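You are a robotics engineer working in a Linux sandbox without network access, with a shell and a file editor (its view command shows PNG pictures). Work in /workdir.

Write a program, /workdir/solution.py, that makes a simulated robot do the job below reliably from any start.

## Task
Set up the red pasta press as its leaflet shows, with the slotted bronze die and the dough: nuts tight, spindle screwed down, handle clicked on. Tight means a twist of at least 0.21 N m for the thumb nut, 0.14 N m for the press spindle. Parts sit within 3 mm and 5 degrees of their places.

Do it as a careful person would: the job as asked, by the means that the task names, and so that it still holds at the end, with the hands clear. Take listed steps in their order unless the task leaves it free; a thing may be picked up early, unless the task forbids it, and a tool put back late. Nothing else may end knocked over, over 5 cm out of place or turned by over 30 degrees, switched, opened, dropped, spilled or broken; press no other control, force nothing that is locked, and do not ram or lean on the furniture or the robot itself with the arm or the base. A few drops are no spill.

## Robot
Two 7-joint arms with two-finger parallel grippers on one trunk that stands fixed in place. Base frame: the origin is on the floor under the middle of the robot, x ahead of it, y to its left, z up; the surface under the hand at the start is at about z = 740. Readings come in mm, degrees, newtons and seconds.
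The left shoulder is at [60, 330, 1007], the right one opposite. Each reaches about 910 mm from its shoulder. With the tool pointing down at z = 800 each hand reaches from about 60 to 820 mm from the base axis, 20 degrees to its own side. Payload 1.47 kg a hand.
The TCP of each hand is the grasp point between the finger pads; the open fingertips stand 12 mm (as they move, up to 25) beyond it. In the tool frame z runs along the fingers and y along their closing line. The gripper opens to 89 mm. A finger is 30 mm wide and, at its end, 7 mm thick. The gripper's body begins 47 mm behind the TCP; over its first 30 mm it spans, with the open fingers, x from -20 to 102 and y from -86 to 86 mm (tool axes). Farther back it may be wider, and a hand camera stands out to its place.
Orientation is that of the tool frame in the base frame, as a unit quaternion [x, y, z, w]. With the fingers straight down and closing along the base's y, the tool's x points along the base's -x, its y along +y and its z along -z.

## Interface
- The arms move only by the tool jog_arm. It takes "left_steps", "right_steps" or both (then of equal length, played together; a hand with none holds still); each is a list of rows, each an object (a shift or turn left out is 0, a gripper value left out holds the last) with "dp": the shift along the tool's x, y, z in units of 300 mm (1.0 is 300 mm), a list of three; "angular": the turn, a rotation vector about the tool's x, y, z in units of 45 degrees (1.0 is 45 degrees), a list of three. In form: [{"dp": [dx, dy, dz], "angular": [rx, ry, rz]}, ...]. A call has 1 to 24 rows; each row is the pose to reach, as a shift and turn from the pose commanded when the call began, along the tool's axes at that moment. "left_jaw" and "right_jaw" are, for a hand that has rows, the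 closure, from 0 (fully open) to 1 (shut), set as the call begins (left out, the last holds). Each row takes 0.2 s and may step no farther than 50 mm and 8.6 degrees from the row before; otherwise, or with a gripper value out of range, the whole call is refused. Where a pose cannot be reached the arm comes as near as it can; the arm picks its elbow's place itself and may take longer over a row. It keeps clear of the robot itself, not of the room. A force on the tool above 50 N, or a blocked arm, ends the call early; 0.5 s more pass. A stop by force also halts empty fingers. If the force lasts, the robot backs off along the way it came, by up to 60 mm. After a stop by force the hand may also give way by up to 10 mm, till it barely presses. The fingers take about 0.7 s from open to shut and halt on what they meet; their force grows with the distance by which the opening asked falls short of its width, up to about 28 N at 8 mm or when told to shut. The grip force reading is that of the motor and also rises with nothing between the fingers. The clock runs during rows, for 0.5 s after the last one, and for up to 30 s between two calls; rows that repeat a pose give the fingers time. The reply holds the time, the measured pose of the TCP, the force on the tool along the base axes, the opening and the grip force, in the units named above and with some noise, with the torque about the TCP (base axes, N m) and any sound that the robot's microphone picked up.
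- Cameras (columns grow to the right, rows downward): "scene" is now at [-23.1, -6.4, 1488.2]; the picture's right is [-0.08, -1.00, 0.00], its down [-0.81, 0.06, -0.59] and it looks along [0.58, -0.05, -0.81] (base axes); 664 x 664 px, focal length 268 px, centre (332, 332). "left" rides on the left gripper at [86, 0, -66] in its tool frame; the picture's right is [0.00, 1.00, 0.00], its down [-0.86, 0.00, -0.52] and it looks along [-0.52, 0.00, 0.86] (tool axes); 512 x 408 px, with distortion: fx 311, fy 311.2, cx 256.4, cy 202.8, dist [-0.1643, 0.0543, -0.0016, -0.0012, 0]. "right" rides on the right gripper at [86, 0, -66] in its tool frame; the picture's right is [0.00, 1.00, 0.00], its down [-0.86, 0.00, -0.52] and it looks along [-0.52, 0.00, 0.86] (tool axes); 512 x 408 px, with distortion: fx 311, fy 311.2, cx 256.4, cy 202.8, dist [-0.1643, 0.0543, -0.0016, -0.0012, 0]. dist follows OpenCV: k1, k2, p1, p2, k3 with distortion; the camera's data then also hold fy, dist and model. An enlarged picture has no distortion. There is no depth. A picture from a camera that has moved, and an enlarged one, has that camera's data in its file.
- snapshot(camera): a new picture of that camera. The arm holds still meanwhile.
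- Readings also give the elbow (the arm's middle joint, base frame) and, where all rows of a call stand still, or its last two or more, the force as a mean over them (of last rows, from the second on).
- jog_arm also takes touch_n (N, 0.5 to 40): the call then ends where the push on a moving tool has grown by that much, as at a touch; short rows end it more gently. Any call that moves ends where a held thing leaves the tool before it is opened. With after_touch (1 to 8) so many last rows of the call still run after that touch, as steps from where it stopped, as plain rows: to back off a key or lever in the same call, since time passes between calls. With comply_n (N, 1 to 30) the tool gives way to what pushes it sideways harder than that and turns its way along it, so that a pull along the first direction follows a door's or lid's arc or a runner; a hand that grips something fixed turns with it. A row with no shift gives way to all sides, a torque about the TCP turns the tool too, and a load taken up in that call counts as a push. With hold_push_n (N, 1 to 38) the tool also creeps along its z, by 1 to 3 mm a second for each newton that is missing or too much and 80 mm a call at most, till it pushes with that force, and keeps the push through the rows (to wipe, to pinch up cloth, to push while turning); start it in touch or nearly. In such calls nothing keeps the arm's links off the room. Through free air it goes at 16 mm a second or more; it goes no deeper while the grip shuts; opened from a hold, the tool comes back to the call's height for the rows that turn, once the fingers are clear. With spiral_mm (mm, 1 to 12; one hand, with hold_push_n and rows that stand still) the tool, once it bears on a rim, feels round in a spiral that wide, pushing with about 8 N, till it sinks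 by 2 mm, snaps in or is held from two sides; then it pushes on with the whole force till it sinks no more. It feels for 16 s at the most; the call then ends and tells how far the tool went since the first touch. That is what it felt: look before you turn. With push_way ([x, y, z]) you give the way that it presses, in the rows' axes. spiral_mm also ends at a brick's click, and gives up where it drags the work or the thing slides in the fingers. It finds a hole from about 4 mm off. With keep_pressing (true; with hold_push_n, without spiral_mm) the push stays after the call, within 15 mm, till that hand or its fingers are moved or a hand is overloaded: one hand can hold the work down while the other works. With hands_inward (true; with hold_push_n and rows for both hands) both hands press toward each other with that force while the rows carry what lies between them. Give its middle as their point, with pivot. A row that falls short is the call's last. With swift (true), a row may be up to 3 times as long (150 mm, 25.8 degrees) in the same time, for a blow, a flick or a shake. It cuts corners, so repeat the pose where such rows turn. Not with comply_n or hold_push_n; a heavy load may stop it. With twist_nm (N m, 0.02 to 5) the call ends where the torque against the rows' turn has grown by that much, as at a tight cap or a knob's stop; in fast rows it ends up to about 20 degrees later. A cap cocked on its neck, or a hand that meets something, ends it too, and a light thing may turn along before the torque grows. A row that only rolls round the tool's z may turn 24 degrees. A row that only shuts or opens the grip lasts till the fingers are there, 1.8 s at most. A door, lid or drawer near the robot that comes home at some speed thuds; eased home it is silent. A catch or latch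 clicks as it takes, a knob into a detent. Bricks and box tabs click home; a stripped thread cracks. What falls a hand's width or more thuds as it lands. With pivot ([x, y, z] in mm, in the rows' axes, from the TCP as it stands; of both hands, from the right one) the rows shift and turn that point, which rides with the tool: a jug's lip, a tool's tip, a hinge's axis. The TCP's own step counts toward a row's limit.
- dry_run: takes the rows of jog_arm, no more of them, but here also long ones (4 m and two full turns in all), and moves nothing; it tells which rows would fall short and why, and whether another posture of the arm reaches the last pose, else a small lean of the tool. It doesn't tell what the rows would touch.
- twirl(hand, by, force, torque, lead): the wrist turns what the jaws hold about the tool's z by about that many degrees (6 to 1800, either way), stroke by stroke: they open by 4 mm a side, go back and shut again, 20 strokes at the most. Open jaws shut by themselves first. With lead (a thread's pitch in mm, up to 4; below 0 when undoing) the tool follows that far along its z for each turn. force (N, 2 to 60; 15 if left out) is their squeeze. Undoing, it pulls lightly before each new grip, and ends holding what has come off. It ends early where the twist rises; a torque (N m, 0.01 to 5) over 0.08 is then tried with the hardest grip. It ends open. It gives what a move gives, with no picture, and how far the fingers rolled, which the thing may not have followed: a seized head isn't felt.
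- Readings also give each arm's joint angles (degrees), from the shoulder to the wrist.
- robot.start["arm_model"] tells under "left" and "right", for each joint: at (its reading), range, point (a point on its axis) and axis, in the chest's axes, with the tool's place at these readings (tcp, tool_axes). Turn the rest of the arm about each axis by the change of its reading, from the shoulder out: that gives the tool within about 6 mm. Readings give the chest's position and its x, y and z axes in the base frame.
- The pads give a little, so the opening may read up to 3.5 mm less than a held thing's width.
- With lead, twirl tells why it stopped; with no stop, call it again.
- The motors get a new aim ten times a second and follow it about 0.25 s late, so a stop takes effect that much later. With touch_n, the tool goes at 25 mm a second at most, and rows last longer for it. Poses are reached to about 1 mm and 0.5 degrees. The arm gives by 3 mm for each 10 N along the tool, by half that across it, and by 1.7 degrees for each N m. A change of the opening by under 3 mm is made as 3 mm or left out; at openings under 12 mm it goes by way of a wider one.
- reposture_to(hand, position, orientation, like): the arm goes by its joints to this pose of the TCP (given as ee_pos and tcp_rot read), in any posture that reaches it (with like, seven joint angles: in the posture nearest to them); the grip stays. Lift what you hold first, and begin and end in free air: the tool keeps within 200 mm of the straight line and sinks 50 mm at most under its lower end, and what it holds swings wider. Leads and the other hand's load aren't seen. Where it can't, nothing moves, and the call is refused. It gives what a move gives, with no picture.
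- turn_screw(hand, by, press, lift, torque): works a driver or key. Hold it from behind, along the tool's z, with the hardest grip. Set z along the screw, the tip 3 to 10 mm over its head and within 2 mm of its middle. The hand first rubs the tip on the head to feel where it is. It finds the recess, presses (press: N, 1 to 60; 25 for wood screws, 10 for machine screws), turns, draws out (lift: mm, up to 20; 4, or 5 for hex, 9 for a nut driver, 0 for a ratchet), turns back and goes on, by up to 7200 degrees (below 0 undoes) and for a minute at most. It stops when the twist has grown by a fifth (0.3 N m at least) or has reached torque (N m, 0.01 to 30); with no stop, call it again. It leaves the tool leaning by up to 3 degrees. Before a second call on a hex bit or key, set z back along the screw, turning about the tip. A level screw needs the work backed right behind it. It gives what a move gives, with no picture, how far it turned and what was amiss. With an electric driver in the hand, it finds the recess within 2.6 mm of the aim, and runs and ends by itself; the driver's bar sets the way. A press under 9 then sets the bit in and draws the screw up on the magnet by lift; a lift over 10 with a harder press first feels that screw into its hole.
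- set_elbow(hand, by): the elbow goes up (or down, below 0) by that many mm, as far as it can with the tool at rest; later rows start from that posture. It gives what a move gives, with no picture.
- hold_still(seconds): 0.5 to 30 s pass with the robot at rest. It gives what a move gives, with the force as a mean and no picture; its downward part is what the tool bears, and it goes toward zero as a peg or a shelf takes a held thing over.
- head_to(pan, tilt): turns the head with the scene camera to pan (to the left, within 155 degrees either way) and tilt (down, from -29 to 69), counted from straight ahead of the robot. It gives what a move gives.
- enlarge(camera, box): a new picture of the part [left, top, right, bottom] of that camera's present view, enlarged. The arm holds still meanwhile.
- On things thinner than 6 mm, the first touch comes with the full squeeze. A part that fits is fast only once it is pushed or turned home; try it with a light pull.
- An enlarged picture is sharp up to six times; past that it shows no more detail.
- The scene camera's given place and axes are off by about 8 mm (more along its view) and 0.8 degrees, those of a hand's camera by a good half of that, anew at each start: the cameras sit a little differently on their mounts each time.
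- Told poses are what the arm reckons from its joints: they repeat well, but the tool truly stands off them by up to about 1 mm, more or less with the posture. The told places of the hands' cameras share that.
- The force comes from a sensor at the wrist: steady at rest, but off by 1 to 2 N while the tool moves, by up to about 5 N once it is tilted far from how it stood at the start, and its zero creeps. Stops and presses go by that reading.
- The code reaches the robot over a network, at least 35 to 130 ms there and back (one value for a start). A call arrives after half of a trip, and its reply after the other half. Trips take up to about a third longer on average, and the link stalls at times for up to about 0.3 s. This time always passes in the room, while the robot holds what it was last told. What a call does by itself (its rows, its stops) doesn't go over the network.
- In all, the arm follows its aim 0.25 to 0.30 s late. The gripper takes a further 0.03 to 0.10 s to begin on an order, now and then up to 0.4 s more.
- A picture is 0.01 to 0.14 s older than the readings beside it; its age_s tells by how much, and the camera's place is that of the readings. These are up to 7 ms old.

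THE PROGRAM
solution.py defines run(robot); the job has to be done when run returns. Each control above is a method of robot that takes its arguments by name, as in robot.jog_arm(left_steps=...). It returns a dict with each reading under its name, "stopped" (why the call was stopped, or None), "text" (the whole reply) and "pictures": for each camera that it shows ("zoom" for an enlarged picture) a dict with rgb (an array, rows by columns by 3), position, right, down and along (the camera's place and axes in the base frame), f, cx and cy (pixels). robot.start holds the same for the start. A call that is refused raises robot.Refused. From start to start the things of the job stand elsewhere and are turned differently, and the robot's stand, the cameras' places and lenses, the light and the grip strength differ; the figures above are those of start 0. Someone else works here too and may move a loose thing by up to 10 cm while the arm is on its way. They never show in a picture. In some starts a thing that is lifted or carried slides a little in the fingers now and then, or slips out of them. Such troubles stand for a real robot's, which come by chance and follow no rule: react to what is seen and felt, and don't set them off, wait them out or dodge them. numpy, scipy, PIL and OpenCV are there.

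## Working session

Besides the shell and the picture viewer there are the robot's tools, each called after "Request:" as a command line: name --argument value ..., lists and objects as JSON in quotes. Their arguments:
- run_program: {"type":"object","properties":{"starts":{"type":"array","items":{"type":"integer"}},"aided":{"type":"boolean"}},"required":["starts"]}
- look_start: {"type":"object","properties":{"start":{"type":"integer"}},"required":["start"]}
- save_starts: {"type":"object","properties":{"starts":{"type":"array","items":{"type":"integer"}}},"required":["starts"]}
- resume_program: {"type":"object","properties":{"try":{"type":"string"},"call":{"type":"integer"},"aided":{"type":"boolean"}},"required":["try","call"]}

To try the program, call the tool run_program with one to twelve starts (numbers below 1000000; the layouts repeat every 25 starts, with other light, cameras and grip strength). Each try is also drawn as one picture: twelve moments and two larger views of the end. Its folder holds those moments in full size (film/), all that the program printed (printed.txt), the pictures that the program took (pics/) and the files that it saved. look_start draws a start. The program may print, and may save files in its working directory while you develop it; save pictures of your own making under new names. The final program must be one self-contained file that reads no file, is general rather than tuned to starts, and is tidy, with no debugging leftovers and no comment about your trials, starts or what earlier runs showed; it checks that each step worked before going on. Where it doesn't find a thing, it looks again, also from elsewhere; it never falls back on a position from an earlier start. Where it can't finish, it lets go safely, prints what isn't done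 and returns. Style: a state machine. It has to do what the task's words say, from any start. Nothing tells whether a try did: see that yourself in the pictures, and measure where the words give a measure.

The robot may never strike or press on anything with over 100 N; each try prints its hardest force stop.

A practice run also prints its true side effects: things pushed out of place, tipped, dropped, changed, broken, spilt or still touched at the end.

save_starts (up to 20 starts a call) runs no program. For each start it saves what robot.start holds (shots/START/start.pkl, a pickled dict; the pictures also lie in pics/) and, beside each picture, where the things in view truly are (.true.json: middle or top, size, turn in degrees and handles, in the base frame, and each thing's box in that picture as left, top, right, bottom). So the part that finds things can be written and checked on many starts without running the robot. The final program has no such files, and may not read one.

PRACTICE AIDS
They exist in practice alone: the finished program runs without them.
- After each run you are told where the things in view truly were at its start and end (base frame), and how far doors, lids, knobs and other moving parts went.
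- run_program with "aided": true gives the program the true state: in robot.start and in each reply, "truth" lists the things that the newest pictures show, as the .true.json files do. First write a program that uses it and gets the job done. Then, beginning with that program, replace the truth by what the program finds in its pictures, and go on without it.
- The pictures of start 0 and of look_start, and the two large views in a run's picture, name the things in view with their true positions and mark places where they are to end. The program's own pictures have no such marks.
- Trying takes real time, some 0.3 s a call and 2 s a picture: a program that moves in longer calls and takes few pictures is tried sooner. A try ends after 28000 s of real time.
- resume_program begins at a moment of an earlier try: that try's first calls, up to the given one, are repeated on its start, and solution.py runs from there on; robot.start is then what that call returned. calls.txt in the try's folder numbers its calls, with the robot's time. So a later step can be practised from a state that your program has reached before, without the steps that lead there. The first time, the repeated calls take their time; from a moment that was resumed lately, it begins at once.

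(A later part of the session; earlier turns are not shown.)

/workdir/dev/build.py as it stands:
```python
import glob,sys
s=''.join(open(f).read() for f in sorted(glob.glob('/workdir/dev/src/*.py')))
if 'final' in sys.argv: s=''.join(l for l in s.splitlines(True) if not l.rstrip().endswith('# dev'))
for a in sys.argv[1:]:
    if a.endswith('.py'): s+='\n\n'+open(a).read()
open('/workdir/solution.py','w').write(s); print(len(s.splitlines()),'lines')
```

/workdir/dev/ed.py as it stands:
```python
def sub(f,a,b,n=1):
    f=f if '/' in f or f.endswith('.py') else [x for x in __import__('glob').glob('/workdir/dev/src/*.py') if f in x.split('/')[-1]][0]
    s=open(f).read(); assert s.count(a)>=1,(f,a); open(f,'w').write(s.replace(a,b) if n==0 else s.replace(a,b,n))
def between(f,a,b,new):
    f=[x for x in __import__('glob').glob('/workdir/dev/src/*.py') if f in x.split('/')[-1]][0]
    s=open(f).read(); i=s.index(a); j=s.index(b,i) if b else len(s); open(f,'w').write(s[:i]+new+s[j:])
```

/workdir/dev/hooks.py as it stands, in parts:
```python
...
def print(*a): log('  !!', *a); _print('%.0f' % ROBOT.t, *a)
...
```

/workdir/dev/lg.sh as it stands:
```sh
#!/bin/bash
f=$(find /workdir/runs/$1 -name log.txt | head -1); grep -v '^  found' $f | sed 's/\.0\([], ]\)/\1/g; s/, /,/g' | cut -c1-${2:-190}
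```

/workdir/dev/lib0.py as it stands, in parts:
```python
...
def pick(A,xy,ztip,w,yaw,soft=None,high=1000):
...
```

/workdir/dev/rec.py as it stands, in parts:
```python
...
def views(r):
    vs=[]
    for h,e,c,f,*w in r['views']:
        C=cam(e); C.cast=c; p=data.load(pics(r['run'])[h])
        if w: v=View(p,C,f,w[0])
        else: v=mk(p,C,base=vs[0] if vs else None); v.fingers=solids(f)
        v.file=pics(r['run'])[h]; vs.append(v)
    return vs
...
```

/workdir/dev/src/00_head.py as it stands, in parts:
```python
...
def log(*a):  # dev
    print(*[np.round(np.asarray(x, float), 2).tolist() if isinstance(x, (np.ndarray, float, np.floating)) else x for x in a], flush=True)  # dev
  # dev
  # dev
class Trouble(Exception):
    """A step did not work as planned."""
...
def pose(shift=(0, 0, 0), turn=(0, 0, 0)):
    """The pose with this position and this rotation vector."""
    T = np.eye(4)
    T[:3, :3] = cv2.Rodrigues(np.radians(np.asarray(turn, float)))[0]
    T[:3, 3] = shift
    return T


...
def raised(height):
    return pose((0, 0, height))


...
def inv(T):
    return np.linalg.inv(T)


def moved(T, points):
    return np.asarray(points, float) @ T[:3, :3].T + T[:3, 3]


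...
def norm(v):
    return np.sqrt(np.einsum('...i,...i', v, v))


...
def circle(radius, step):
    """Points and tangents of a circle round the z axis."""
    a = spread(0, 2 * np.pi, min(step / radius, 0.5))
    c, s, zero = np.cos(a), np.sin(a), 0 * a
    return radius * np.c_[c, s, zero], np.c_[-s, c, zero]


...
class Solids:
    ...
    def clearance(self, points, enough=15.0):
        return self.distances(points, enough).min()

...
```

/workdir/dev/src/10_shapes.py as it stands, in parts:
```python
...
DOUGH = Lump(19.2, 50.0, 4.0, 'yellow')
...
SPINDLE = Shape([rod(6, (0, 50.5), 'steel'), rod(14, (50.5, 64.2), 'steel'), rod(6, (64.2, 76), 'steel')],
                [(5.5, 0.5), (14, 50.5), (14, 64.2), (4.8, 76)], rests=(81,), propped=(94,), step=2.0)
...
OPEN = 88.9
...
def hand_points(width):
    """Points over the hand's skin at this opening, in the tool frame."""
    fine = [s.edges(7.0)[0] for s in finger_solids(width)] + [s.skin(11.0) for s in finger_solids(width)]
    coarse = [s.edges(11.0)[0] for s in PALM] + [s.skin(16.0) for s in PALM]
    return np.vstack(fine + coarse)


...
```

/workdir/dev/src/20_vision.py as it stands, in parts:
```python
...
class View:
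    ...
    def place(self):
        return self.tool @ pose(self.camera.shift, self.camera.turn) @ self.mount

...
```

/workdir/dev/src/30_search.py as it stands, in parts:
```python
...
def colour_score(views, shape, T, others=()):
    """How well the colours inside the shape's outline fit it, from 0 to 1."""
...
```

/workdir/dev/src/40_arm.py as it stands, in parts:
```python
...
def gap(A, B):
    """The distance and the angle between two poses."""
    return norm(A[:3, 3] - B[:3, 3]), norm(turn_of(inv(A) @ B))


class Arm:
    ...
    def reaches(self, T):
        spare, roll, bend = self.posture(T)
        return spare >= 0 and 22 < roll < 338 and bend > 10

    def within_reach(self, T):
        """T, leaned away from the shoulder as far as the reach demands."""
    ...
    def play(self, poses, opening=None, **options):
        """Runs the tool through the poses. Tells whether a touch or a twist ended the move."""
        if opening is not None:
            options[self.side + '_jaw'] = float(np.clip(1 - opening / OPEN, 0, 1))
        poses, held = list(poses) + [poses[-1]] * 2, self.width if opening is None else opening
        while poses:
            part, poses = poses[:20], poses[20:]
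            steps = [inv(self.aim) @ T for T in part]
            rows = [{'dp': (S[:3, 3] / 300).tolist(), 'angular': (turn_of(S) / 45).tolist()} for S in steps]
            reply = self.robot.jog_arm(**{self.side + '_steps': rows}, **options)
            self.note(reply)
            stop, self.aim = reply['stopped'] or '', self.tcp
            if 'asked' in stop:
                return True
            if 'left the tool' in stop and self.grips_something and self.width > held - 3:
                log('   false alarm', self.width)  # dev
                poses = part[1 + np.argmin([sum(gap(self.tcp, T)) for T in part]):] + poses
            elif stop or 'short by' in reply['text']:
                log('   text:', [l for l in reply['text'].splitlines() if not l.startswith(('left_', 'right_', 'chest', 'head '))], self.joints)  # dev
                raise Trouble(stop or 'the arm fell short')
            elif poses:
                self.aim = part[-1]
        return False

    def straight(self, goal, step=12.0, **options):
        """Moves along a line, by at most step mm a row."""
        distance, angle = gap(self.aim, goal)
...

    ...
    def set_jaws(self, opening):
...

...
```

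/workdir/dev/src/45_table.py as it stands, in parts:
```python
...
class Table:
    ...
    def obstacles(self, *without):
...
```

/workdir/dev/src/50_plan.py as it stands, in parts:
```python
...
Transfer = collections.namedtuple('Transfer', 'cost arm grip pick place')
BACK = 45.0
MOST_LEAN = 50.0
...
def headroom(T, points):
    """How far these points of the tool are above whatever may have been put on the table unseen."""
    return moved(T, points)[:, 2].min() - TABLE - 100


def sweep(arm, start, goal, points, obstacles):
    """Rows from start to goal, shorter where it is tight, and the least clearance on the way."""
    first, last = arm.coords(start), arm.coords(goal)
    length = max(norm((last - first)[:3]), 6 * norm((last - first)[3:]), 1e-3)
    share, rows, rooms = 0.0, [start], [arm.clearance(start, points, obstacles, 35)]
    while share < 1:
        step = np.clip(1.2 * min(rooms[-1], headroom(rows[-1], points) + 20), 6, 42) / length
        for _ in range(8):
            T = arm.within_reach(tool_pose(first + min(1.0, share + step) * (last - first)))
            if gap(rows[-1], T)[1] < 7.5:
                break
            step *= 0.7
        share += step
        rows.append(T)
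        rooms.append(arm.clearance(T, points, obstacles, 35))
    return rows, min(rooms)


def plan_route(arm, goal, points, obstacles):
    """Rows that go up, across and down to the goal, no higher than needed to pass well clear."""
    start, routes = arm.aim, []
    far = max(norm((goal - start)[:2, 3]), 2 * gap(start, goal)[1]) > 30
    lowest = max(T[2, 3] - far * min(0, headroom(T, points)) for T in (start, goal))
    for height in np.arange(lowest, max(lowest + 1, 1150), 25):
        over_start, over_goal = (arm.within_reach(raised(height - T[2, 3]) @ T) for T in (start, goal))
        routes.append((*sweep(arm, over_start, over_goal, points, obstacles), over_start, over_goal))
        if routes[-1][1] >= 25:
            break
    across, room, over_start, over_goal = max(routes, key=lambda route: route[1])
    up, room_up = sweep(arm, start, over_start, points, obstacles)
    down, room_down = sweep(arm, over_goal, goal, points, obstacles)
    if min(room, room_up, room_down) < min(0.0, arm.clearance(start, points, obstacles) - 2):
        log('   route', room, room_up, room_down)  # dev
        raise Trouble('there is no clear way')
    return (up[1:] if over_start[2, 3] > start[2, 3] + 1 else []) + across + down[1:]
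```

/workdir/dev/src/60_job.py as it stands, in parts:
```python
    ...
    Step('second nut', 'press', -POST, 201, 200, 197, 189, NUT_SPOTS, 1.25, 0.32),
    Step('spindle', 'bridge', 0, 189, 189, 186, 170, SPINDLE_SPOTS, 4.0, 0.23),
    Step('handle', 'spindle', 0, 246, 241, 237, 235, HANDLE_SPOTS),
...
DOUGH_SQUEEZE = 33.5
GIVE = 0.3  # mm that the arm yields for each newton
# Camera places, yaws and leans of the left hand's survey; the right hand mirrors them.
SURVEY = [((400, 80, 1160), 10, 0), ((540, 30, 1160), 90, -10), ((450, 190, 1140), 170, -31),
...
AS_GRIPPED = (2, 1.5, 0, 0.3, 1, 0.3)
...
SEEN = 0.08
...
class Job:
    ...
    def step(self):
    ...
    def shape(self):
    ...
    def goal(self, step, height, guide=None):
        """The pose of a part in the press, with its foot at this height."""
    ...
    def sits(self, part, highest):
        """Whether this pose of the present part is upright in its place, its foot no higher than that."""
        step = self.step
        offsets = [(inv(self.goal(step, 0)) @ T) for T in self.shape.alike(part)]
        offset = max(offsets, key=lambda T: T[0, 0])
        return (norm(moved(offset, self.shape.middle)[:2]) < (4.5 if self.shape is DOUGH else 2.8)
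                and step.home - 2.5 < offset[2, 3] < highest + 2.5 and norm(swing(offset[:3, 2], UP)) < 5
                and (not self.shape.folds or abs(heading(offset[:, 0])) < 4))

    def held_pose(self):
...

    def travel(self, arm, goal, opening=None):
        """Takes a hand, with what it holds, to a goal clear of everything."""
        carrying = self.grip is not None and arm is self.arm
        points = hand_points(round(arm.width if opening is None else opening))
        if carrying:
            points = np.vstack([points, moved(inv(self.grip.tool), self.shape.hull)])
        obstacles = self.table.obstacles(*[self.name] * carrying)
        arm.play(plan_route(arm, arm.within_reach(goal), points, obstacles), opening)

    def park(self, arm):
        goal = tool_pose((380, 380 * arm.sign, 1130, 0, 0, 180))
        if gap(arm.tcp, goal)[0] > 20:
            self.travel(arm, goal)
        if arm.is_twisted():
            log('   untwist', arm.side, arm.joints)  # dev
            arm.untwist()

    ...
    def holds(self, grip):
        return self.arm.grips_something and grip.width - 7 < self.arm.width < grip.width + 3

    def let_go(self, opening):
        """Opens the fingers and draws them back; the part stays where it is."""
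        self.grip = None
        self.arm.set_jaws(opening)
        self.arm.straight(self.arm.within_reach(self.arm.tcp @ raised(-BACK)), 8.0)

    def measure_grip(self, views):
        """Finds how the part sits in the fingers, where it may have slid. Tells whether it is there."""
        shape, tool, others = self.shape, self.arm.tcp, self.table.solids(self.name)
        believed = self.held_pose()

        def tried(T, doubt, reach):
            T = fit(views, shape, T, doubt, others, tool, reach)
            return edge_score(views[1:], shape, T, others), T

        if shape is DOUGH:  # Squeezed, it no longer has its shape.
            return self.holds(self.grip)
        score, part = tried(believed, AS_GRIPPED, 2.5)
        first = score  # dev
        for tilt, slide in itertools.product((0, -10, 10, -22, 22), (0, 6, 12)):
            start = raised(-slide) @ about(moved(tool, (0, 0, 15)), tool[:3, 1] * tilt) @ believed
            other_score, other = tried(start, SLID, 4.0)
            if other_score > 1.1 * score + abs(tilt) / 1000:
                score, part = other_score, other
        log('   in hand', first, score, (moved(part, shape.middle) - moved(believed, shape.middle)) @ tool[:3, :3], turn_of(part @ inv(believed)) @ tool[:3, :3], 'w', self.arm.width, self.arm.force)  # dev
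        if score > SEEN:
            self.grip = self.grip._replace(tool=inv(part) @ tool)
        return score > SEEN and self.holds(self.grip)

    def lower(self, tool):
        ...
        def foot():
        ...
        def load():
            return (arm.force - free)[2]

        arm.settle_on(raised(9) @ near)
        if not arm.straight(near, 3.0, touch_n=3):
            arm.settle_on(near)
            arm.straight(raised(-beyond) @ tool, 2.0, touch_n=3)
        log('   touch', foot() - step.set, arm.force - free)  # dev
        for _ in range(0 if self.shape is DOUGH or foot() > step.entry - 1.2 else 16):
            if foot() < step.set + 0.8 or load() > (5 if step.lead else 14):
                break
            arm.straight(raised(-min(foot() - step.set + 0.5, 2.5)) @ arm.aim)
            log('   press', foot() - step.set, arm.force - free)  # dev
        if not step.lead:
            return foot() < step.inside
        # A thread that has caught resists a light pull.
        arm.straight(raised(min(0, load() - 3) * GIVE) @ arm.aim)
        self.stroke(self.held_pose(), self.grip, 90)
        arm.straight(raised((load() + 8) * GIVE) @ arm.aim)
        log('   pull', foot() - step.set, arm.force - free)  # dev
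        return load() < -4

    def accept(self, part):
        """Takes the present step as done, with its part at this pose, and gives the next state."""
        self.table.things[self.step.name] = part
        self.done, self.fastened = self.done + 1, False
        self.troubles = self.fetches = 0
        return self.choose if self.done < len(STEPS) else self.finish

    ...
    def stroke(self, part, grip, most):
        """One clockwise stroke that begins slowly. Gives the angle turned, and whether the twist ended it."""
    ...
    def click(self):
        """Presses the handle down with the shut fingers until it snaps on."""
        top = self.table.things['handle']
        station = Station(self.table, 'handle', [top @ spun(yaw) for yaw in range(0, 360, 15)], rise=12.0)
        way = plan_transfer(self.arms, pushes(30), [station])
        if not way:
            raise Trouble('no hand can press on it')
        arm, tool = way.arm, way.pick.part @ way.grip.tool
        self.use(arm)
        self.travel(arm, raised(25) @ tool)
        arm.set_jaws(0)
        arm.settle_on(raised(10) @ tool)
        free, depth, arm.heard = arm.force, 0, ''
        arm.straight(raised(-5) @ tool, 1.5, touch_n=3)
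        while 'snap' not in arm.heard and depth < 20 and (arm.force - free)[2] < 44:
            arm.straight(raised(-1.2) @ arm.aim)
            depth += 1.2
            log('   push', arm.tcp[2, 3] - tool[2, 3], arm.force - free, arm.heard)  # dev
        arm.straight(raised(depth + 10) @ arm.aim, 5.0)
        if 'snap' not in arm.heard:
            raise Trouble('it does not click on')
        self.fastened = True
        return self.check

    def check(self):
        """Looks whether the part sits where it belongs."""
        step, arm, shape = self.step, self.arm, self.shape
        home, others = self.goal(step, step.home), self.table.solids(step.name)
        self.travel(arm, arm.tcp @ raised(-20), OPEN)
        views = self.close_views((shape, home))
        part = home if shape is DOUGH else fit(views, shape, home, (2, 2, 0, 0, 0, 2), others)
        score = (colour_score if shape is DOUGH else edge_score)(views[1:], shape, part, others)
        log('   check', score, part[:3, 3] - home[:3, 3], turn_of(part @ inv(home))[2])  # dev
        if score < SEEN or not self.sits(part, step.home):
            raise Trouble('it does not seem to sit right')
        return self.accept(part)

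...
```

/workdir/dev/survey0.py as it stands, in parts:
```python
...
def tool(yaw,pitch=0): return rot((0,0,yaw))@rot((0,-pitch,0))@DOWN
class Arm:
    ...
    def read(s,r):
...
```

```bash
cd /workdir/dev; export OMP_NUM_THREADS=1; python3 - <<'E'
from ed import *
# routes
sub('plan',"TABLE - 100","TABLE - 85")
between('plan',"def plan_route","",'''def arch(arm, goal, points, obstacles):
    """Rows that go up, across and down to the goal, no higher than needed to pass well clear."""
    start, spans = arm.aim, []
    far = max(norm((goal - start)[:2, 3]), 2 * gap(start, goal)[1]) > 30
    lowest = max(T[2, 3] - far * min(0, headroom(T, points)) for T in (start, goal))
    for height in np.arange(lowest, max(lowest + 1, 1150), 25):
        over_start, over_goal = (arm.within_reach(raised(height - T[2, 3]) @ T) for T in (start, goal))
        spans.append(sweep(arm, over_start, over_goal, points, obstacles))
        if spans[-1].room >= 20:
            break
    across = max(spans, key=lambda span: span.room)
    return joined(sweep(arm, start, across.rows[0], points, obstacles), across,
                  sweep(arm, across.rows[-1], goal, points, obstacles))


def plan_route(arm, goal, points, obstacles, laden):
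    """Rows to the goal. A laden hand rather comes in from the side than over the top of the press."""
    best = arch(arm, goal, points, obstacles)
    if best.room < min(0.0, arm.clearance(arm.aim, points, obstacles) - 2):
        log('   route', best.room)  # dev
        raise Trouble('there is no clear way')

    def effort(route):
        places = np.array(route.rows)[:, :3, 3]
        return places[:, 2].max() + 0.1 * norm(np.diff(places, axis=0)).sum()

    inner = arm.within_reach(raised(10) @ goal)
    if laden and max(T[2, 3] for T in best.rows) > inner[2, 3] + 40:
        for offset in circle(120, 60)[0]:
            entry = sweep(arm, arm.within_reach(pose(offset) @ inner), inner, points, obstacles)
            if entry.room > 4 and arm.reaches(entry.rows[0]):
                route = joined(arch(arm, entry.rows[0], points, obstacles), entry,
                               sweep(arm, inner, goal, points, obstacles))
                if route.room > min(4, best.room - 0.5) and effort(route) < effort(best):
                    best = route
    return best.rows


''')
sub('plan',"    return rows, min(rooms)\n","""    return Route(rows, min(rooms))


def joined(*routes):
    return Route(routes[0].rows[:1] + [T for route in routes for T in route.rows[1:]], min(r.room for r in routes))
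""")
sub('plan',"BACK = 45.0","Route = collections.namedtuple('Route', 'rows room')\nBACK = 45.0")
between('job',"    def travel(","    def park",'''    def travel(self, arm, goal, opening=None):
        """Takes a hand, with what it holds, to a goal clear of everything. The fingers open only there."""
        laden = self.grip is not None and arm is self.arm
        widen = opening is not None and opening > arm.width + 1
        points = hand_points(round(arm.width if opening is None or widen else opening))
        if laden:
            points = np.vstack([points, moved(inv(self.grip.tool), self.shape.hull)])
        rows = plan_route(arm, arm.within_reach(goal), points, self.table.obstacles(*[self.name] * laden), laden)
        if laden: log('   carry', len(rows), max(T[2, 3] for T in rows) - goal[2, 3])  # dev
        arm.play(rows[1:], None if widen else opening)
        if widen:
            arm.set_jaws(opening)

''')
sub('job',"        self.travel(arm, arm.tcp @ raised(-20), OPEN)\n","")
# pull test
between('job',"        # A thread that has caught","    def accept",'''        self.stroke(self.held_pose(), self.grip, 90)
        turned_in = foot()
        for _ in range(10):  # A thread that has caught resists a light pull.
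            if load() < -7 or foot() > turned_in + 3:
                break
            arm.straight(raised(2.5) @ arm.aim)
            log('   pull', foot() - step.set, arm.force - free)  # dev
        return load() < -7

''')
sub('job',"GIVE = 0.3  # mm that the arm yields for each newton\n","")
sub('job',"load() > (5 if step.lead else 14)","load() > (4 if step.lead else 14)")
sub('job',"186, 170, SPINDLE","186, 170.5, SPINDLE")
sub('job',"< (4.5 if self.shape is DOUGH else 2.8)","< 4")
# click
between('job',"        free, depth, arm.heard","        if 'snap' not in arm.heard:",'''        free, arm.heard = arm.force, ''
        arm.straight(raised(-8) @ tool, 1.5, touch_n=3)
        touch, pushed = arm.tcp, 0.0
        while 'snap' not in arm.heard and (arm.force - free)[2] < 44 and gap(arm.tcp, touch)[0] < 7 and pushed < 70:
            arm.straight(raised(-2) @ arm.aim)
            pushed += 2
            log('   push', arm.tcp[2, 3] - tool[2, 3], arm.force - free, arm.heard)  # dev
        arm.straight(raised(pushed + 10) @ arm.aim, 5.0)
''')
# dough and holding
sub('job',"""        return self.arm.grips_something and grip.width - 7 < self.arm.width < grip.width + 3""",
"""        return (self.arm.grips_something or self.shape is DOUGH) and -7 < self.arm.width - grip.width < 3""")
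sub('job',"""Tells whether it is there.\"\"\"""","""Tells whether it was made out.\"\"\"""")
sub('job',"""        if shape is DOUGH:  # Squeezed, it no longer has its shape.
            return self.holds(self.grip)
""","""        if not self.holds(self.grip) or shape is DOUGH and colour_score(views[1:], shape, believed) < 0.2:
            self.grip = None
            raise Trouble('it has slipped out of the fingers')
        if shape is DOUGH:  # Squeezed, it no longer has its shape.
            return True
""")
sub('job',"other_score > 1.1 * score + abs(tilt) / 1000","other_score > max(score, 1.25 * first) + abs(tilt) / 1000")
sub('job',"        score, part = tried(believed, AS_GRIPPED, 2.5)\n        first = score  # dev\n","        first, part = tried(believed, AS_GRIPPED, 2.5)\n        score = first\n")
sub('job',"        return score > SEEN and self.holds(self.grip)","        return score > SEEN")
sub('job',"""        self.grip = None
        arm.set_jaws(min(arm.width + 12, OPEN))
""","""        if arm.grips_something or self.shape is DOUGH and arm.width < DOUGH_SQUEEZE + 3:
            arm.set_jaws(min(arm.width + 12, OPEN))
        self.grip = None
""")
sub('arm',"if 'left the tool' in stop and self.grips_something and self.width > held - 3:","if 'left the tool' in stop and abs(self.width - held) < 3:")
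E
grep -n "dough\|DOUGH" src/60_job.py | cut -c1-140; cat t14.py
```

```text
23:    Step('dough', 'barrel', 0, 157, 147, 128, 92, [(raised(40), 39, (8, 4, 0), 0)]),
31:DOUGH_SQUEEZE = 33.5
159:        arm.set_jaws(DOUGH_SQUEEZE if self.shape is DOUGH else 0)
167:        return (self.arm.grips_something or self.shape is DOUGH) and -7 < self.arm.width - grip.width < 3
184:        if not self.holds(self.grip) or shape is DOUGH and colour_score(views[1:], shape, believed) < 0.2:
187:        if shape is DOUGH:  # Squeezed, it no longer has its shape.
205:        beyond = 0 if self.shape in (DOUGH, PISTON) else 8 if step.lead else 3
218:        for _ in range(0 if self.shape is DOUGH or foot() > step.entry - 1.2 else 16):
480:        part = home if shape is DOUGH else fit(views, shape, home, (2, 2, 0, 0, 0, 2), others)
481:        score = (colour_score if shape is DOUGH else edge_score)(views[1:], shape, part, others)
496:        if arm.grips_something or self.shape is DOUGH and arm.width < DOUGH_SQUEEZE + 3:
from dv import *
from t12 import Fake
def load(s):
    J=Job(Fake); th,fx,cl=pickle.load(open(f'/workdir/dev/stock{s}.pkl','rb')); T=J.table
    T.things=th; T.fixed=[Solid(p,h) for p,h in fx]; T.clutter=cl; T.atlas=Atlas([]); return J
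if __name__=='__main__':
  import io,contextlib
  for s in map(int,sys.argv[1:]):
    J=load(s); print('== start',s); state=J.make_room; t0=time.time(); n=0
    while J.done<9 and n<30:
        n+=1; f=io.StringIO()
        try:
            with contextlib.redirect_stdout(f): state=state()
        except Trouble as e: print('  TROUBLE',J.name,e); break
        if state==J.fetch:
            if J.transfer.cost>4 or J.then==J.put_down: print(f.getvalue(),end='')
            J.table.things[J.name]=J.transfer.place.part; state=J.make_room
            if J.then==J.seat: J.table.things[J.name]=J.goal(J.step,J.step.home); J.done+=1; state=J.choose
    worst=99
    for arm in J.arms:
        for place, yaw, pitch in SURVEY:
            T = spun(yaw * arm.sign) @ pose(turn=(0, -pitch, 0)) @ DOWN
            X=arm.within_reach(pose(np.multiply(place, (1, arm.sign, 1)) + UP*25 - moved(T, CAMERA)) @ T)
            worst=min(worst,arm.clearance(X,hand_points(OPEN),J.table.obstacles(),99))
    print('   %.0fs survey clearance %.0f'%(time.time()-t0,worst),flush=True)
```

```bash
cd /workdir/dev; export OMP_NUM_THREADS=1; cat > t34.py <<'E'
from t14 import *
import io,contextlib
for s in range(13):
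    J=load(s); state=J.make_room; n=0; line=''
    while J.done<9 and n<30:
        n+=1; f=io.StringIO()
        with contextlib.redirect_stdout(f): state=state()
        if state==J.fetch:
            t=J.transfer; st=J.step
            if J.then==J.seat:
                t.arm.aim=raised(20)@t.pick.part@t.grip.tool; goal=raised(st.entry+12-st.set)@t.place.part@t.grip.tool
                pts=np.vstack([hand_points(round(t.grip.width)),moved(inv(t.grip.tool),J.shape.hull)]); ob=J.table.obstacles(J.name); t0=time.time()
                a=arch(t.arm,goal,pts,ob); rows=plan_route(t.arm,goal,pts,ob,True)
                top=lambda R: max((T@inv(t.grip.tool))[2,3] for T in R)-740
                line+=f" {J.name[:3]} {top(a.rows):.0f}>{top(rows):.0f} r{min(t.arm.clearance(T,pts,ob) for T in rows):.0f} {time.time()-t0:.0f}s" if J.done<4 or top(rows)!=top(a.rows) else f" {top(rows):.0f}"
                assert all(gap(A,B)[0]<50 and gap(A,B)[1]<8.6 for A,B in zip(rows,rows[1:])) and all(t.arm.reaches(T) for T in rows),(s,J.name)
            J.table.things[J.name]=t.place.part; state=J.make_room
            if J.then==J.seat: J.table.things[J.name]=J.goal(J.step,J.step.home); J.done+=1; state=J.choose
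    print(s,line,flush=True)
E
python3 t34.py
```

```text
0  die 241>126 r4 1s bar 229>114 r6 1s dou 194>194 r8 0s pis 194>194 r12 0s 238 238 238 263 283
1  die 241>126 r5 1s bar 204>114 r7 1s dou 219>219 r12 0s pis 194>194 r12 0s 238 238 238 272 283
2  die 241>126 r5 1s bar 229>114 r6 1s dou 219>219 r12 0s pis 194>194 r10 0s 238 238 238 272 283
3  die 241>126 r4 1s bar 229>114 r7 1s dou 194>194 r12 0s pis 194>194 r12 0s 238 238 238 272 283
4  die 241>126 r5 2s bar 229>118 r12 1s dou 219>219 r12 0s pis 194>194 r12 0s 238 238 238 260 283
5  die 191>101 r4 0s bar 230>115 r8 1s dou 244>179 r8 0s pis 244>179 r6 0s 238 238 238 272 283
6  die 191>152 r5 1s bar 229>114 r6 1s dou 194>194 r12 0s pis 194>194 r12 0s 238 238 238 272 284
7  die 241>101 r5 1s bar 229>189 r8 1s dou 244>179 r12 0s pis 194>194 r12 0s 238 238 238 271 283
8  die 241>126 r4 1s bar 229>114 r6 1s dou 194>194 r12 0s pis 194>194 r12 0s 238 238 238 272 284
9  die 241>126 r6 2s bar 229>114 r12 1s dou 244>179 r8 1s pis 194>194 r12 0s 238 238 238 272 283
10  die 241>126 r4 1s bar 229>114 r6 1s dou 194>194 r12 0s pis 194>194 r12 0s 238 238 238 263 283
11  die 241>126 r4 1s bar 229>114 r10 1s dou 219>219 r12 0s pis 194>194 r12 0s 238 238 238 272 283
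12  die 241>126 r4 1s bar 229>114 r6 1s dou 194>194 r11 0s pis 194>194 r12 0s 238 238 238 271 283
```

```bash
cd /workdir/dev; python3 - <<'E'
from ed import *
sub('plan',"entry.room > 4 and","entry.room > 5.5 and")
sub('plan',"route.room > min(4, best.room - 0.5)","route.room > min(5.5, best.room - 0.5)")
E
python3 build.py hooks.py; python3 -c "import ast;ast.parse(open('/workdir/solution.py').read())"
```

```text
1753 lines
```

Request:
run_program --starts '[28,29,32,34,36,37]'

```text
start 28: the program ran to its end; ended at 1183 s after 535 calls; force stops 0; side effects: none; picture: runs/028_start28/film.png
truly, at the start (base frame, mm): slotted bronze die middle [550.0, 180.0, 749.0], turned -171.0 degrees; press barrel middle [608.0, 278.0, 777.0], turned 163.0 degrees; pasta dough middle [440.0, 63.0, 765.0], turned 92.0 degrees; press piston middle [539.0, 58.0, 754.0], turned -32.0 degrees; press bridge middle [722.0, 113.0, 747.0], turned 77.0 degrees; thumb nut middle [585.0, -40.0, 773.0], turned 90.0 degrees; thumb nut middle [585.0, -100.0, 773.0], turned 90.0 degrees; press spindle middle [550.0, -158.0, 752.0], turned -5.0 degrees; press handle middle [725.0, -70.0, 781.0], turned -90.0 degrees; four-hole die middle [495.0, 280.0, 749.0], turned -90.0 degrees; smoked duck chunk middle [499.0, 374.0, 762.0], turned 87.0 degrees
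truly, at the end (base frame, mm): press barrel middle [641.0, 90.0, 859.0], turned 113.0 degrees; press piston middle [642.0, 90.0, 896.0], turned -13.0 degrees; press bridge middle [640.0, 89.0, 922.0], turned 90.0 degrees; thumb nut middle [640.0, 145.0, 936.0], turned 52.0 degrees; thumb nut middle [640.0, 35.0, 936.0], turned 27.0 degrees; press spindle middle [550.0, -158.0, 752.0], turned -4.0 degrees; press handle middle [725.0, -70.0, 781.0], turned -90.0 degrees; smoked duck chunk middle [499.0, 374.0, 762.0], turned 87.0 degrees; smoked duck chunk middle [536.0, 426.0, 762.0], turned -103.0 degrees; four-hole die middle [495.0, 280.0, 749.0], turned -90.0 degrees; smoked duck chunk middle [573.0, 374.0, 762.0], turned 77.0 degrees; smoked duck chunk middle [610.0, 426.0, 762.0], turned 104.0 degrees; narrow walnut board middle [610.0, 400.0, 745.0], turned -90.0 degrees
907 spindle: the arm fell short
991 spindle: the arm fell short
1077 spindle: the arm fell short
1175 spindle: the arm fell short
1183 Not done: spindle, handle

start 29: the program ran to its end; ended at 1462 s after 692 calls; force stops 0; side effects: none; picture: runs/028_start29/film.png
truly, at the start (base frame, mm): slotted bronze die middle [678.0, 184.0, 749.0], turned -78.0 degrees; press barrel middle [754.0, 184.0, 777.0], turned -94.0 degrees; pasta dough middle [571.0, 113.0, 765.0], turned -114.0 degrees; press piston middle [563.0, 18.0, 754.0], turned 116.0 degrees; press bridge middle [500.0, -66.0, 747.0], turned -176.0 degrees; thumb nut middle [604.0, -140.0, 773.0], turned 78.0 degrees; thumb nut middle [591.0, -198.0, 773.0], turned 78.0 degrees; press spindle middle [509.0, -152.0, 752.0], turned 136.0 degrees; press handle middle [734.0, -199.0, 781.0],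 turned -102.0 degrees
truly, at the end (base frame, mm): press barrel middle [690.0, -11.0, 859.0], turned -154.0 degrees; press piston middle [691.0, -11.0, 896.0], turned 115.0 degrees; press bridge middle [690.0, -9.0, 922.0], turned -90.0 degrees; thumb nut middle [690.0, -65.0, 936.0], turned 61.0 degrees; thumb nut middle [690.0, 45.0, 936.0], turned 120.0 degrees; press spindle middle [690.0, -9.0, 949.0], turned -175.0 degrees; press handle middle [690.0, -9.0, 990.0], turned -90.0 degrees; smoked duck chunk middle [549.0, 274.0, 762.0], turned 87.0 degrees; smoked duck chunk middle [586.0, 326.0, 762.0], turned -103.0 degrees
719 second nut: it is not where it was
1462 The press is set up.

start 32: the program ran to its end; ended at 1139 s after 528 calls; force stops 0; side effects: none; picture: runs/028_start32/film.png
truly, at the start (base frame, mm): slotted bronze die middle [577.0, 155.0, 749.0], turned -86.0 degrees; press barrel middle [626.0, 54.0, 777.0], turned 144.0 degrees; pasta dough middle [708.0, 109.0, 765.0], turned 153.0 degrees; press piston middle [499.0, -168.0, 754.0], turned 110.0 degrees; press bridge middle [435.0, -61.0, 747.0], turned 20.0 degrees; thumb nut middle [585.0, -190.0, 773.0], turned 90.0 degrees; thumb nut middle [585.0, -250.0, 773.0], turned 90.0 degrees; press spindle middle [429.0, -233.0, 752.0], turned -170.0 degrees; press handle middle [725.0, -220.0, 781.0], turned -90.0 degrees; four-hole die middle [495.0, 130.0, 749.0], turned -90.0 degrees; smoked duck chunk middle [499.0, 224.0, 762.0], turned 87.0 degrees
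truly, at the end (base frame, mm): press barrel middle [641.0, -60.0, 859.0], turned 125.0 degrees; press piston middle [642.0, -59.0, 896.0], turned 109.0 degrees; press bridge middle [640.0, -59.0, 922.0], turned 90.0 degrees; thumb nut middle [640.0, -5.0, 936.0], turned 49.0 degrees; thumb nut middle [640.0, -115.0, 936.0], turned 30.0 degrees; press spindle middle [640.0, -59.0, 949.0], turned -156.0 degrees; press handle middle [640.0, -59.0, 990.0], turned -90.0 degrees; smoked duck chunk middle [536.0, 276.0, 762.0], turned -103.0 degrees; smoked duck chunk middle [499.0, 224.0, 762.0], turned 87.0 degrees; smoked duck chunk middle [573.0, 224.0, 762.0], turned 77.0 degrees; smoked duck chunk middle [610.0, 276.0, 762.0], turned 104.0 degrees; small enamel pan middle [610.0, 450.0, 762.0], turned -90.0 degrees
1139 The press is set up.

start 34: the program ran to its end; ended at 1259 s after 578 calls; force stops 0; side effects: none; picture: runs/028_start34/film.png
truly, at the start (base frame, mm): slotted bronze die middle [690.0, 152.0, 749.0], turned 119.0 degrees; press barrel middle [523.0, 142.0, 777.0], turned -6.0 degrees; pasta dough middle [613.0, 168.0, 765.0], turned 26.0 degrees; press piston middle [365.0, -18.0, 754.0], turned 43.0 degrees; press bridge middle [435.0, 54.0, 747.0], turned -6.0 degrees; thumb nut middle [579.0, -85.0, 773.0], turned 91.0 degrees; thumb nut middle [579.0, -145.0, 773.0], turned 91.0 degrees; press spindle middle [550.0, -196.0, 752.0], turned -35.0 degrees; press handle middle [719.0, -114.0, 781.0], turned -89.0 degrees; four-hole die middle [495.0, 230.0, 749.0], turned -90.0 degrees; smoked duck chunk middle [499.0, 324.0, 762.0], turned 87.0 degrees
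truly, at the end (base frame, mm): press barrel middle [641.0, 40.0, 859.0], turned -7.0 degrees; press piston middle [642.0, 40.0, 896.0], turned 63.0 degrees; press bridge middle [640.0, 39.0, 922.0], turned -90.0 degrees; thumb nut middle [640.0, -15.0, 936.0], turned 32.0 degrees; thumb nut middle [640.0, 95.0, 936.0], turned 42.0 degrees; press spindle middle [640.0, 39.0, 948.0], turned -172.0 degrees; press handle middle [640.0, 39.0, 990.0], turned -88.0 degrees; smoked duck chunk middle [499.0, 324.0, 762.0], turned 87.0 degrees; smoked duck chunk middle [536.0, 376.0, 762.0], turned -103.0 degrees; smoked duck chunk middle [573.0, 324.0, 762.0], turned 77.0 degrees; four-hole die middle [495.0, 230.0, 749.0], turned -90.0 degrees; smoked duck chunk middle [610.0, 376.0, 762.0], turned 104.0 degrees
1259 The press is set up.

start 36: the program ran to its end; ended at 529 s after 211 calls; force stops 0; side effects: none; picture: runs/028_start36/film.png
truly, at the start (base frame, mm): slotted bronze die middle [619.0, 223.0, 749.0], turned -134.0 degrees; press barrel middle [558.0, 129.0, 777.0], turned 112.0 degrees; pasta dough middle [505.0, -177.0, 765.0], turned 13.0 degrees; press piston middle [378.0, -114.0, 754.0], turned 107.0 degrees; press bridge middle [483.0, 58.0, 747.0], turned 87.0 degrees; thumb nut middle [582.0, -91.0, 773.0], turned 94.0 degrees; thumb nut middle [586.0, -151.0, 773.0], turned 94.0 degrees; press spindle middle [386.0, 26.0, 752.0], turned 98.0 degrees; press handle middle [723.0, -111.0, 781.0], turned -86.0 degrees; four-hole die middle [495.0, 230.0, 749.0], turned -90.0 degrees; smoked duck chunk middle [499.0, 324.0, 762.0], turned 87.0 degrees; smoked duck chunk middle [573.0, 324.0, 762.0], turned 77.0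 degrees; smoked duck chunk middle [536.0, 376.0, 762.0], turned -103.0 degrees; smoked duck chunk middle [610.0, 376.0, 762.0], turned 104.0 degrees; halved shallot middle [647.0, 324.0, 760.0], turned 90.0 degrees; narrow walnut board middle [610.0, 350.0, 745.0], turned -90.0 degrees
truly, at the end (base frame, mm): slotted bronze die middle [641.0, 40.0, 823.0], turned 175.0 degrees; press barrel middle [640.0, 40.0, 859.0], turned 128.0 degrees; pasta dough middle [640.0, 39.0, 857.0], turned 31.0 degrees; press piston middle [378.0, -114.0, 754.0], turned 107.0 degrees; press bridge middle [483.0, 58.0, 747.0], turned 87.0 degrees; thumb nut middle [582.0, -91.0, 773.0], turned 94.0 degrees; thumb nut middle [586.0, -151.0, 773.0], turned 94.0 degrees; press spindle middle [386.0, 26.0, 752.0], turned 98.0 degrees; press handle middle [723.0, -111.0, 781.0], turned -86.0 degrees; smoked duck chunk middle [499.0, 324.0, 762.0], turned 87.0 degrees; smoked duck chunk middle [536.0, 376.0, 762.0], turned -103.0 degrees; smoked duck chunk middle [573.0, 324.0, 762.0], turned 77.0 degrees; four-hole die middle [495.0, 230.0, 749.0], turned -90.0 degrees; smoked duck chunk middle [610.0, 376.0, 762.0], turned 104.0 degrees
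231 dough: it has slipped out of the fingers
298 dough: no hand can get at it
394 dough: no hand can get at it
494 dough: no hand can get at it
529 Not done: dough, piston, bridge, first nut, second nut, spindle, handle

start 37: the program ran to its end; ended at 1209 s after 545 calls; force stops 0; side effects: none; picture: runs/028_start37/film.png
truly, at the start (base frame, mm): slotted bronze die middle [619.0, 251.0, 749.0], turned -170.0 degrees; press barrel middle [705.0, 241.0, 777.0], turned 29.0 degrees; pasta dough middle [537.0, 84.0, 765.0], turned 56.0 degrees; press piston middle [416.0, -25.0, 754.0], turned -179.0 degrees; press bridge middle [493.0, -65.0, 747.0], turned -87.0 degrees; thumb nut middle [558.0, -102.0, 773.0], turned 97.0 degrees; thumb nut middle [566.0, -162.0, 773.0], turned 97.0 degrees; press spindle middle [560.0, 160.0, 752.0], turned -80.0 degrees; press handle middle [701.0, -115.0, 781.0], turned -83.0 degrees; four-hole die middle [495.0, 230.0, 749.0], turned -90.0 degrees; smoked duck chunk middle [499.0, 324.0, 762.0], turned 87.0 degrees; smoked duck chunk middle [573.0, 324.0, 762.0], turned 77.0 degrees; smoked duck chunk middle [536.0, 376.0, 762.0], turned -103.0 degrees
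truly, at the end (base frame, mm): press barrel middle [641.0, 41.0, 859.0], turned 38.0 degrees; press piston middle [642.0, 41.0, 896.0], turned -159.0 degrees; press bridge middle [640.0, 40.0, 922.0], turned -90.0 degrees; thumb nut middle [640.0, 95.0, 936.0], turned 47.0 degrees; thumb nut middle [640.0, -15.0, 936.0], turned 15.0 degrees; press spindle middle [640.0, 40.0, 949.0], turned -168.0 degrees; press handle middle [640.0, 40.0, 990.0], turned -90.0 degrees; smoked duck chunk middle [499.0, 324.0, 762.0], turned 87.0 degrees; smoked duck chunk middle [536.0, 376.0, 762.0], turned -103.0 degrees; smoked duck chunk middle [573.0, 324.0, 762.0], turned 77.0 degrees; four-hole die middle [495.0, 230.0, 749.0], turned -90.0 degrees; smoked duck chunk middle [610.0, 376.0, 762.0], turned 104.0 degrees
1209 The press is set up.
```

```bash
cd /workdir/dev; ./lg.sh 028_start28 420 | sed -n '/plan spindle/,$p' | grep 'plan\|text\|look\|grasp\|in hand\|carry' | head -10; echo; ./lg.sh 028_start36 150 | sed -n '/plan dough/,$p' | head -14; grep 'found dough' /workdir/runs/028_start36/log.txt; for s in 29 32 34 37; do ./lg.sh 028_start$s 100 | grep '   seat\|   touch\|   pull\|snap\|^[0-9.]* seat' | sed 's/  \[call.*//; s/   seat \(([^)]*)\).*/\1/; s/   touch \([-0-9.]*\).*/t\1/; s/   pull \([-0-9.]*\) .*,\(.*\)\]/p\1:\2/; s/^[0-9.]* seat /|/; s/   push.*,\(.*\)\] heard/ \1/' | tr '\n' ' '; echo; done
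```

```text
   plan spindle left seat cost 1.25 2.64 3 w 28 44 44 [527,-177,771,22,-28,38] [628,97,997,-22,-39,150]
   text: ['t: 906.6','left hand out of reach,approached as far as the arm can: row 15 (row 15: the arm would meet the other arm; short by 10 mm and 10 degrees)',"left joints allow a turn about the tool's z of: [110,-20]"] [55.6,50,10.1,43.5,-41.1,91.5,-62]
   plan spindle left seat cost 1.25 2.64 3 w 28 44 44 [527,-177,771,22,-28,38] [628,97,997,-22,-39,150]
   text: ['t: 990.7','left hand out of reach,approached as far as the arm can: row 5 (row 5: the arm would meet the other arm; short by 13 mm and 1 degrees)',"left joints allow a turn about the tool's z of: [110,-240]"] [48.1,45.6,27.8,54,-57.4,88.8,-65.5]
   plan spindle left seat cost 2.25 2.64 3 w 28 44 44 [527,-177,771,23,-28,39] [628,97,997,-22,-39,150]
   text: ['t: 1077.4','left hand out of reach,approached as far as the arm can: row 5 (row 5: the arm would meet the other arm; short by 12 mm and 1 degrees)',"left joints allow a turn about the tool's z of: [90,-60]"] [-92.3,-53,125.1,57.2,4.4,74.8,-87.3]
   plan spindle left seat cost 2.43 2.64 3 w 28 44 44 [527,-177,772,23,-28,39] [627,98,998,-22,-39,150]
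   text: ['t: 1174.8','left hand out of reach,approached as far as the arm can: row 5 (row 5: the arm would meet the other arm; short by 17 mm and 1 degrees)',"left joints allow a turn about the tool's z of: [110,-240]"] [39.7,51.1,50.4,52.7,-74.3,96.8,-62.2]

   plan dough left seat cost 0 0 0.01 w 39 55 55 [506,-176,796,-0,-0,130] [640,41,924,0,0,150]
201.9 fetch dough  [call 92]
   look 0.37 [-1.1,-0.21,0] [-0,0,-0]
   grasp 0.54 w 34.3 3.1 [0.5,0,0.9]
224.2 seat dough  [call 102]
   carry 24 50.0
  !! dough: it has slipped out of the fingers
230.6 recover dough  [call 106]
233.8 survey dough  [call 108]
  in press 0.11 [0.98,0.51,0.48] [-0.06,-0.07,1]
298.1 make_room dough  [call 141]
298.1 choose dough  [call 141]
  !! dough: no hand can get at it
298.1 recover dough  [call 141]
  found dough 0.26 [506.0, -176.23, 765.0] [-0.0, 0.0, 1.0] 0.26
|die (0,0) t-0.2 |barrel (0,0) t0.34 |dough (0,0) t-0.59 |piston (0,0) t0.06 |bridge (0,0) t-0.48 |first nut (0,0) t-0.41 p-0.7:-3.5 p-0.7:-5.8 p-0.62:-9.2 |second nut (0,0) t-0.6 p-0.99:-2.4 p-0.9:-5.8 p-0.9:-7.9 |spindle (0,0) t-0.33 p-1.21:-2.6 p-1.21:-6.2 p-1.17:-9.1 |handle (0,0) t-1.27  19.6: snap 
|die (0,0) t1.59 |barrel (0,0) t0.19 |dough (0,0) t0.3 |piston (0,0) t0.9 |bridge (0,0) t0.1 |first nut (0,0) t-0.3 p-0.7:-6.1 p-0.7:-12.4 |second nut (0,0) t0.3 p-0.3:-3.8 p-0.3:-6.4 p-0.3:-10 |spindle (0,0) t-2.29 p-3.18:-5.7 p-3.11:-12 |handle (0,0) t8.3 (1.2,0) t7.59  13.4: snap 
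|die (0,0) t0.1 |barrel (0,0) t0.3 |dough (0,0) t-0.4 |piston (0,0) t0.3 |bridge (0,0) t0 |first nut (0,0) t-0.3 p4.7:0 p7.4:0 (1.2,0) t-0.3 p-0.8:-3.5 p-0.7:-7.7 |second nut (0,0) t-0.5 p-0.79:-4.2 p-0.79:-6.6 p-0.8:-10.2 |spindle (0,0) t-0.15 p-1.23:-4.3 p-1.23:-11.4 |handle (0,0) t8.26 (1.2,0) t8.19 (-1.2,0) t-0.72  17.1: snap 
|die (0,0) t0.2 |barrel (0,0) t0.3 |dough (0,0) t-0.3 |piston (0,0) t-0.1 |bridge (0,0) t-0.1 |first nut (0,0) t1.17 p2.47:0.3 p4.97:-0.1 (1.2,0) t-1.33 p-1.64:-4.5 p-1.64:-7.3 |second nut (0,0) t-0.21 p-0.5:-6 p-0.5:-11.8 |spindle (0,0) t-0.07 p-1.09:-3.2 p-1.09:-5.8 p-1.11:-9.8 |handle (0,0) t-1.03  21: snap 
```

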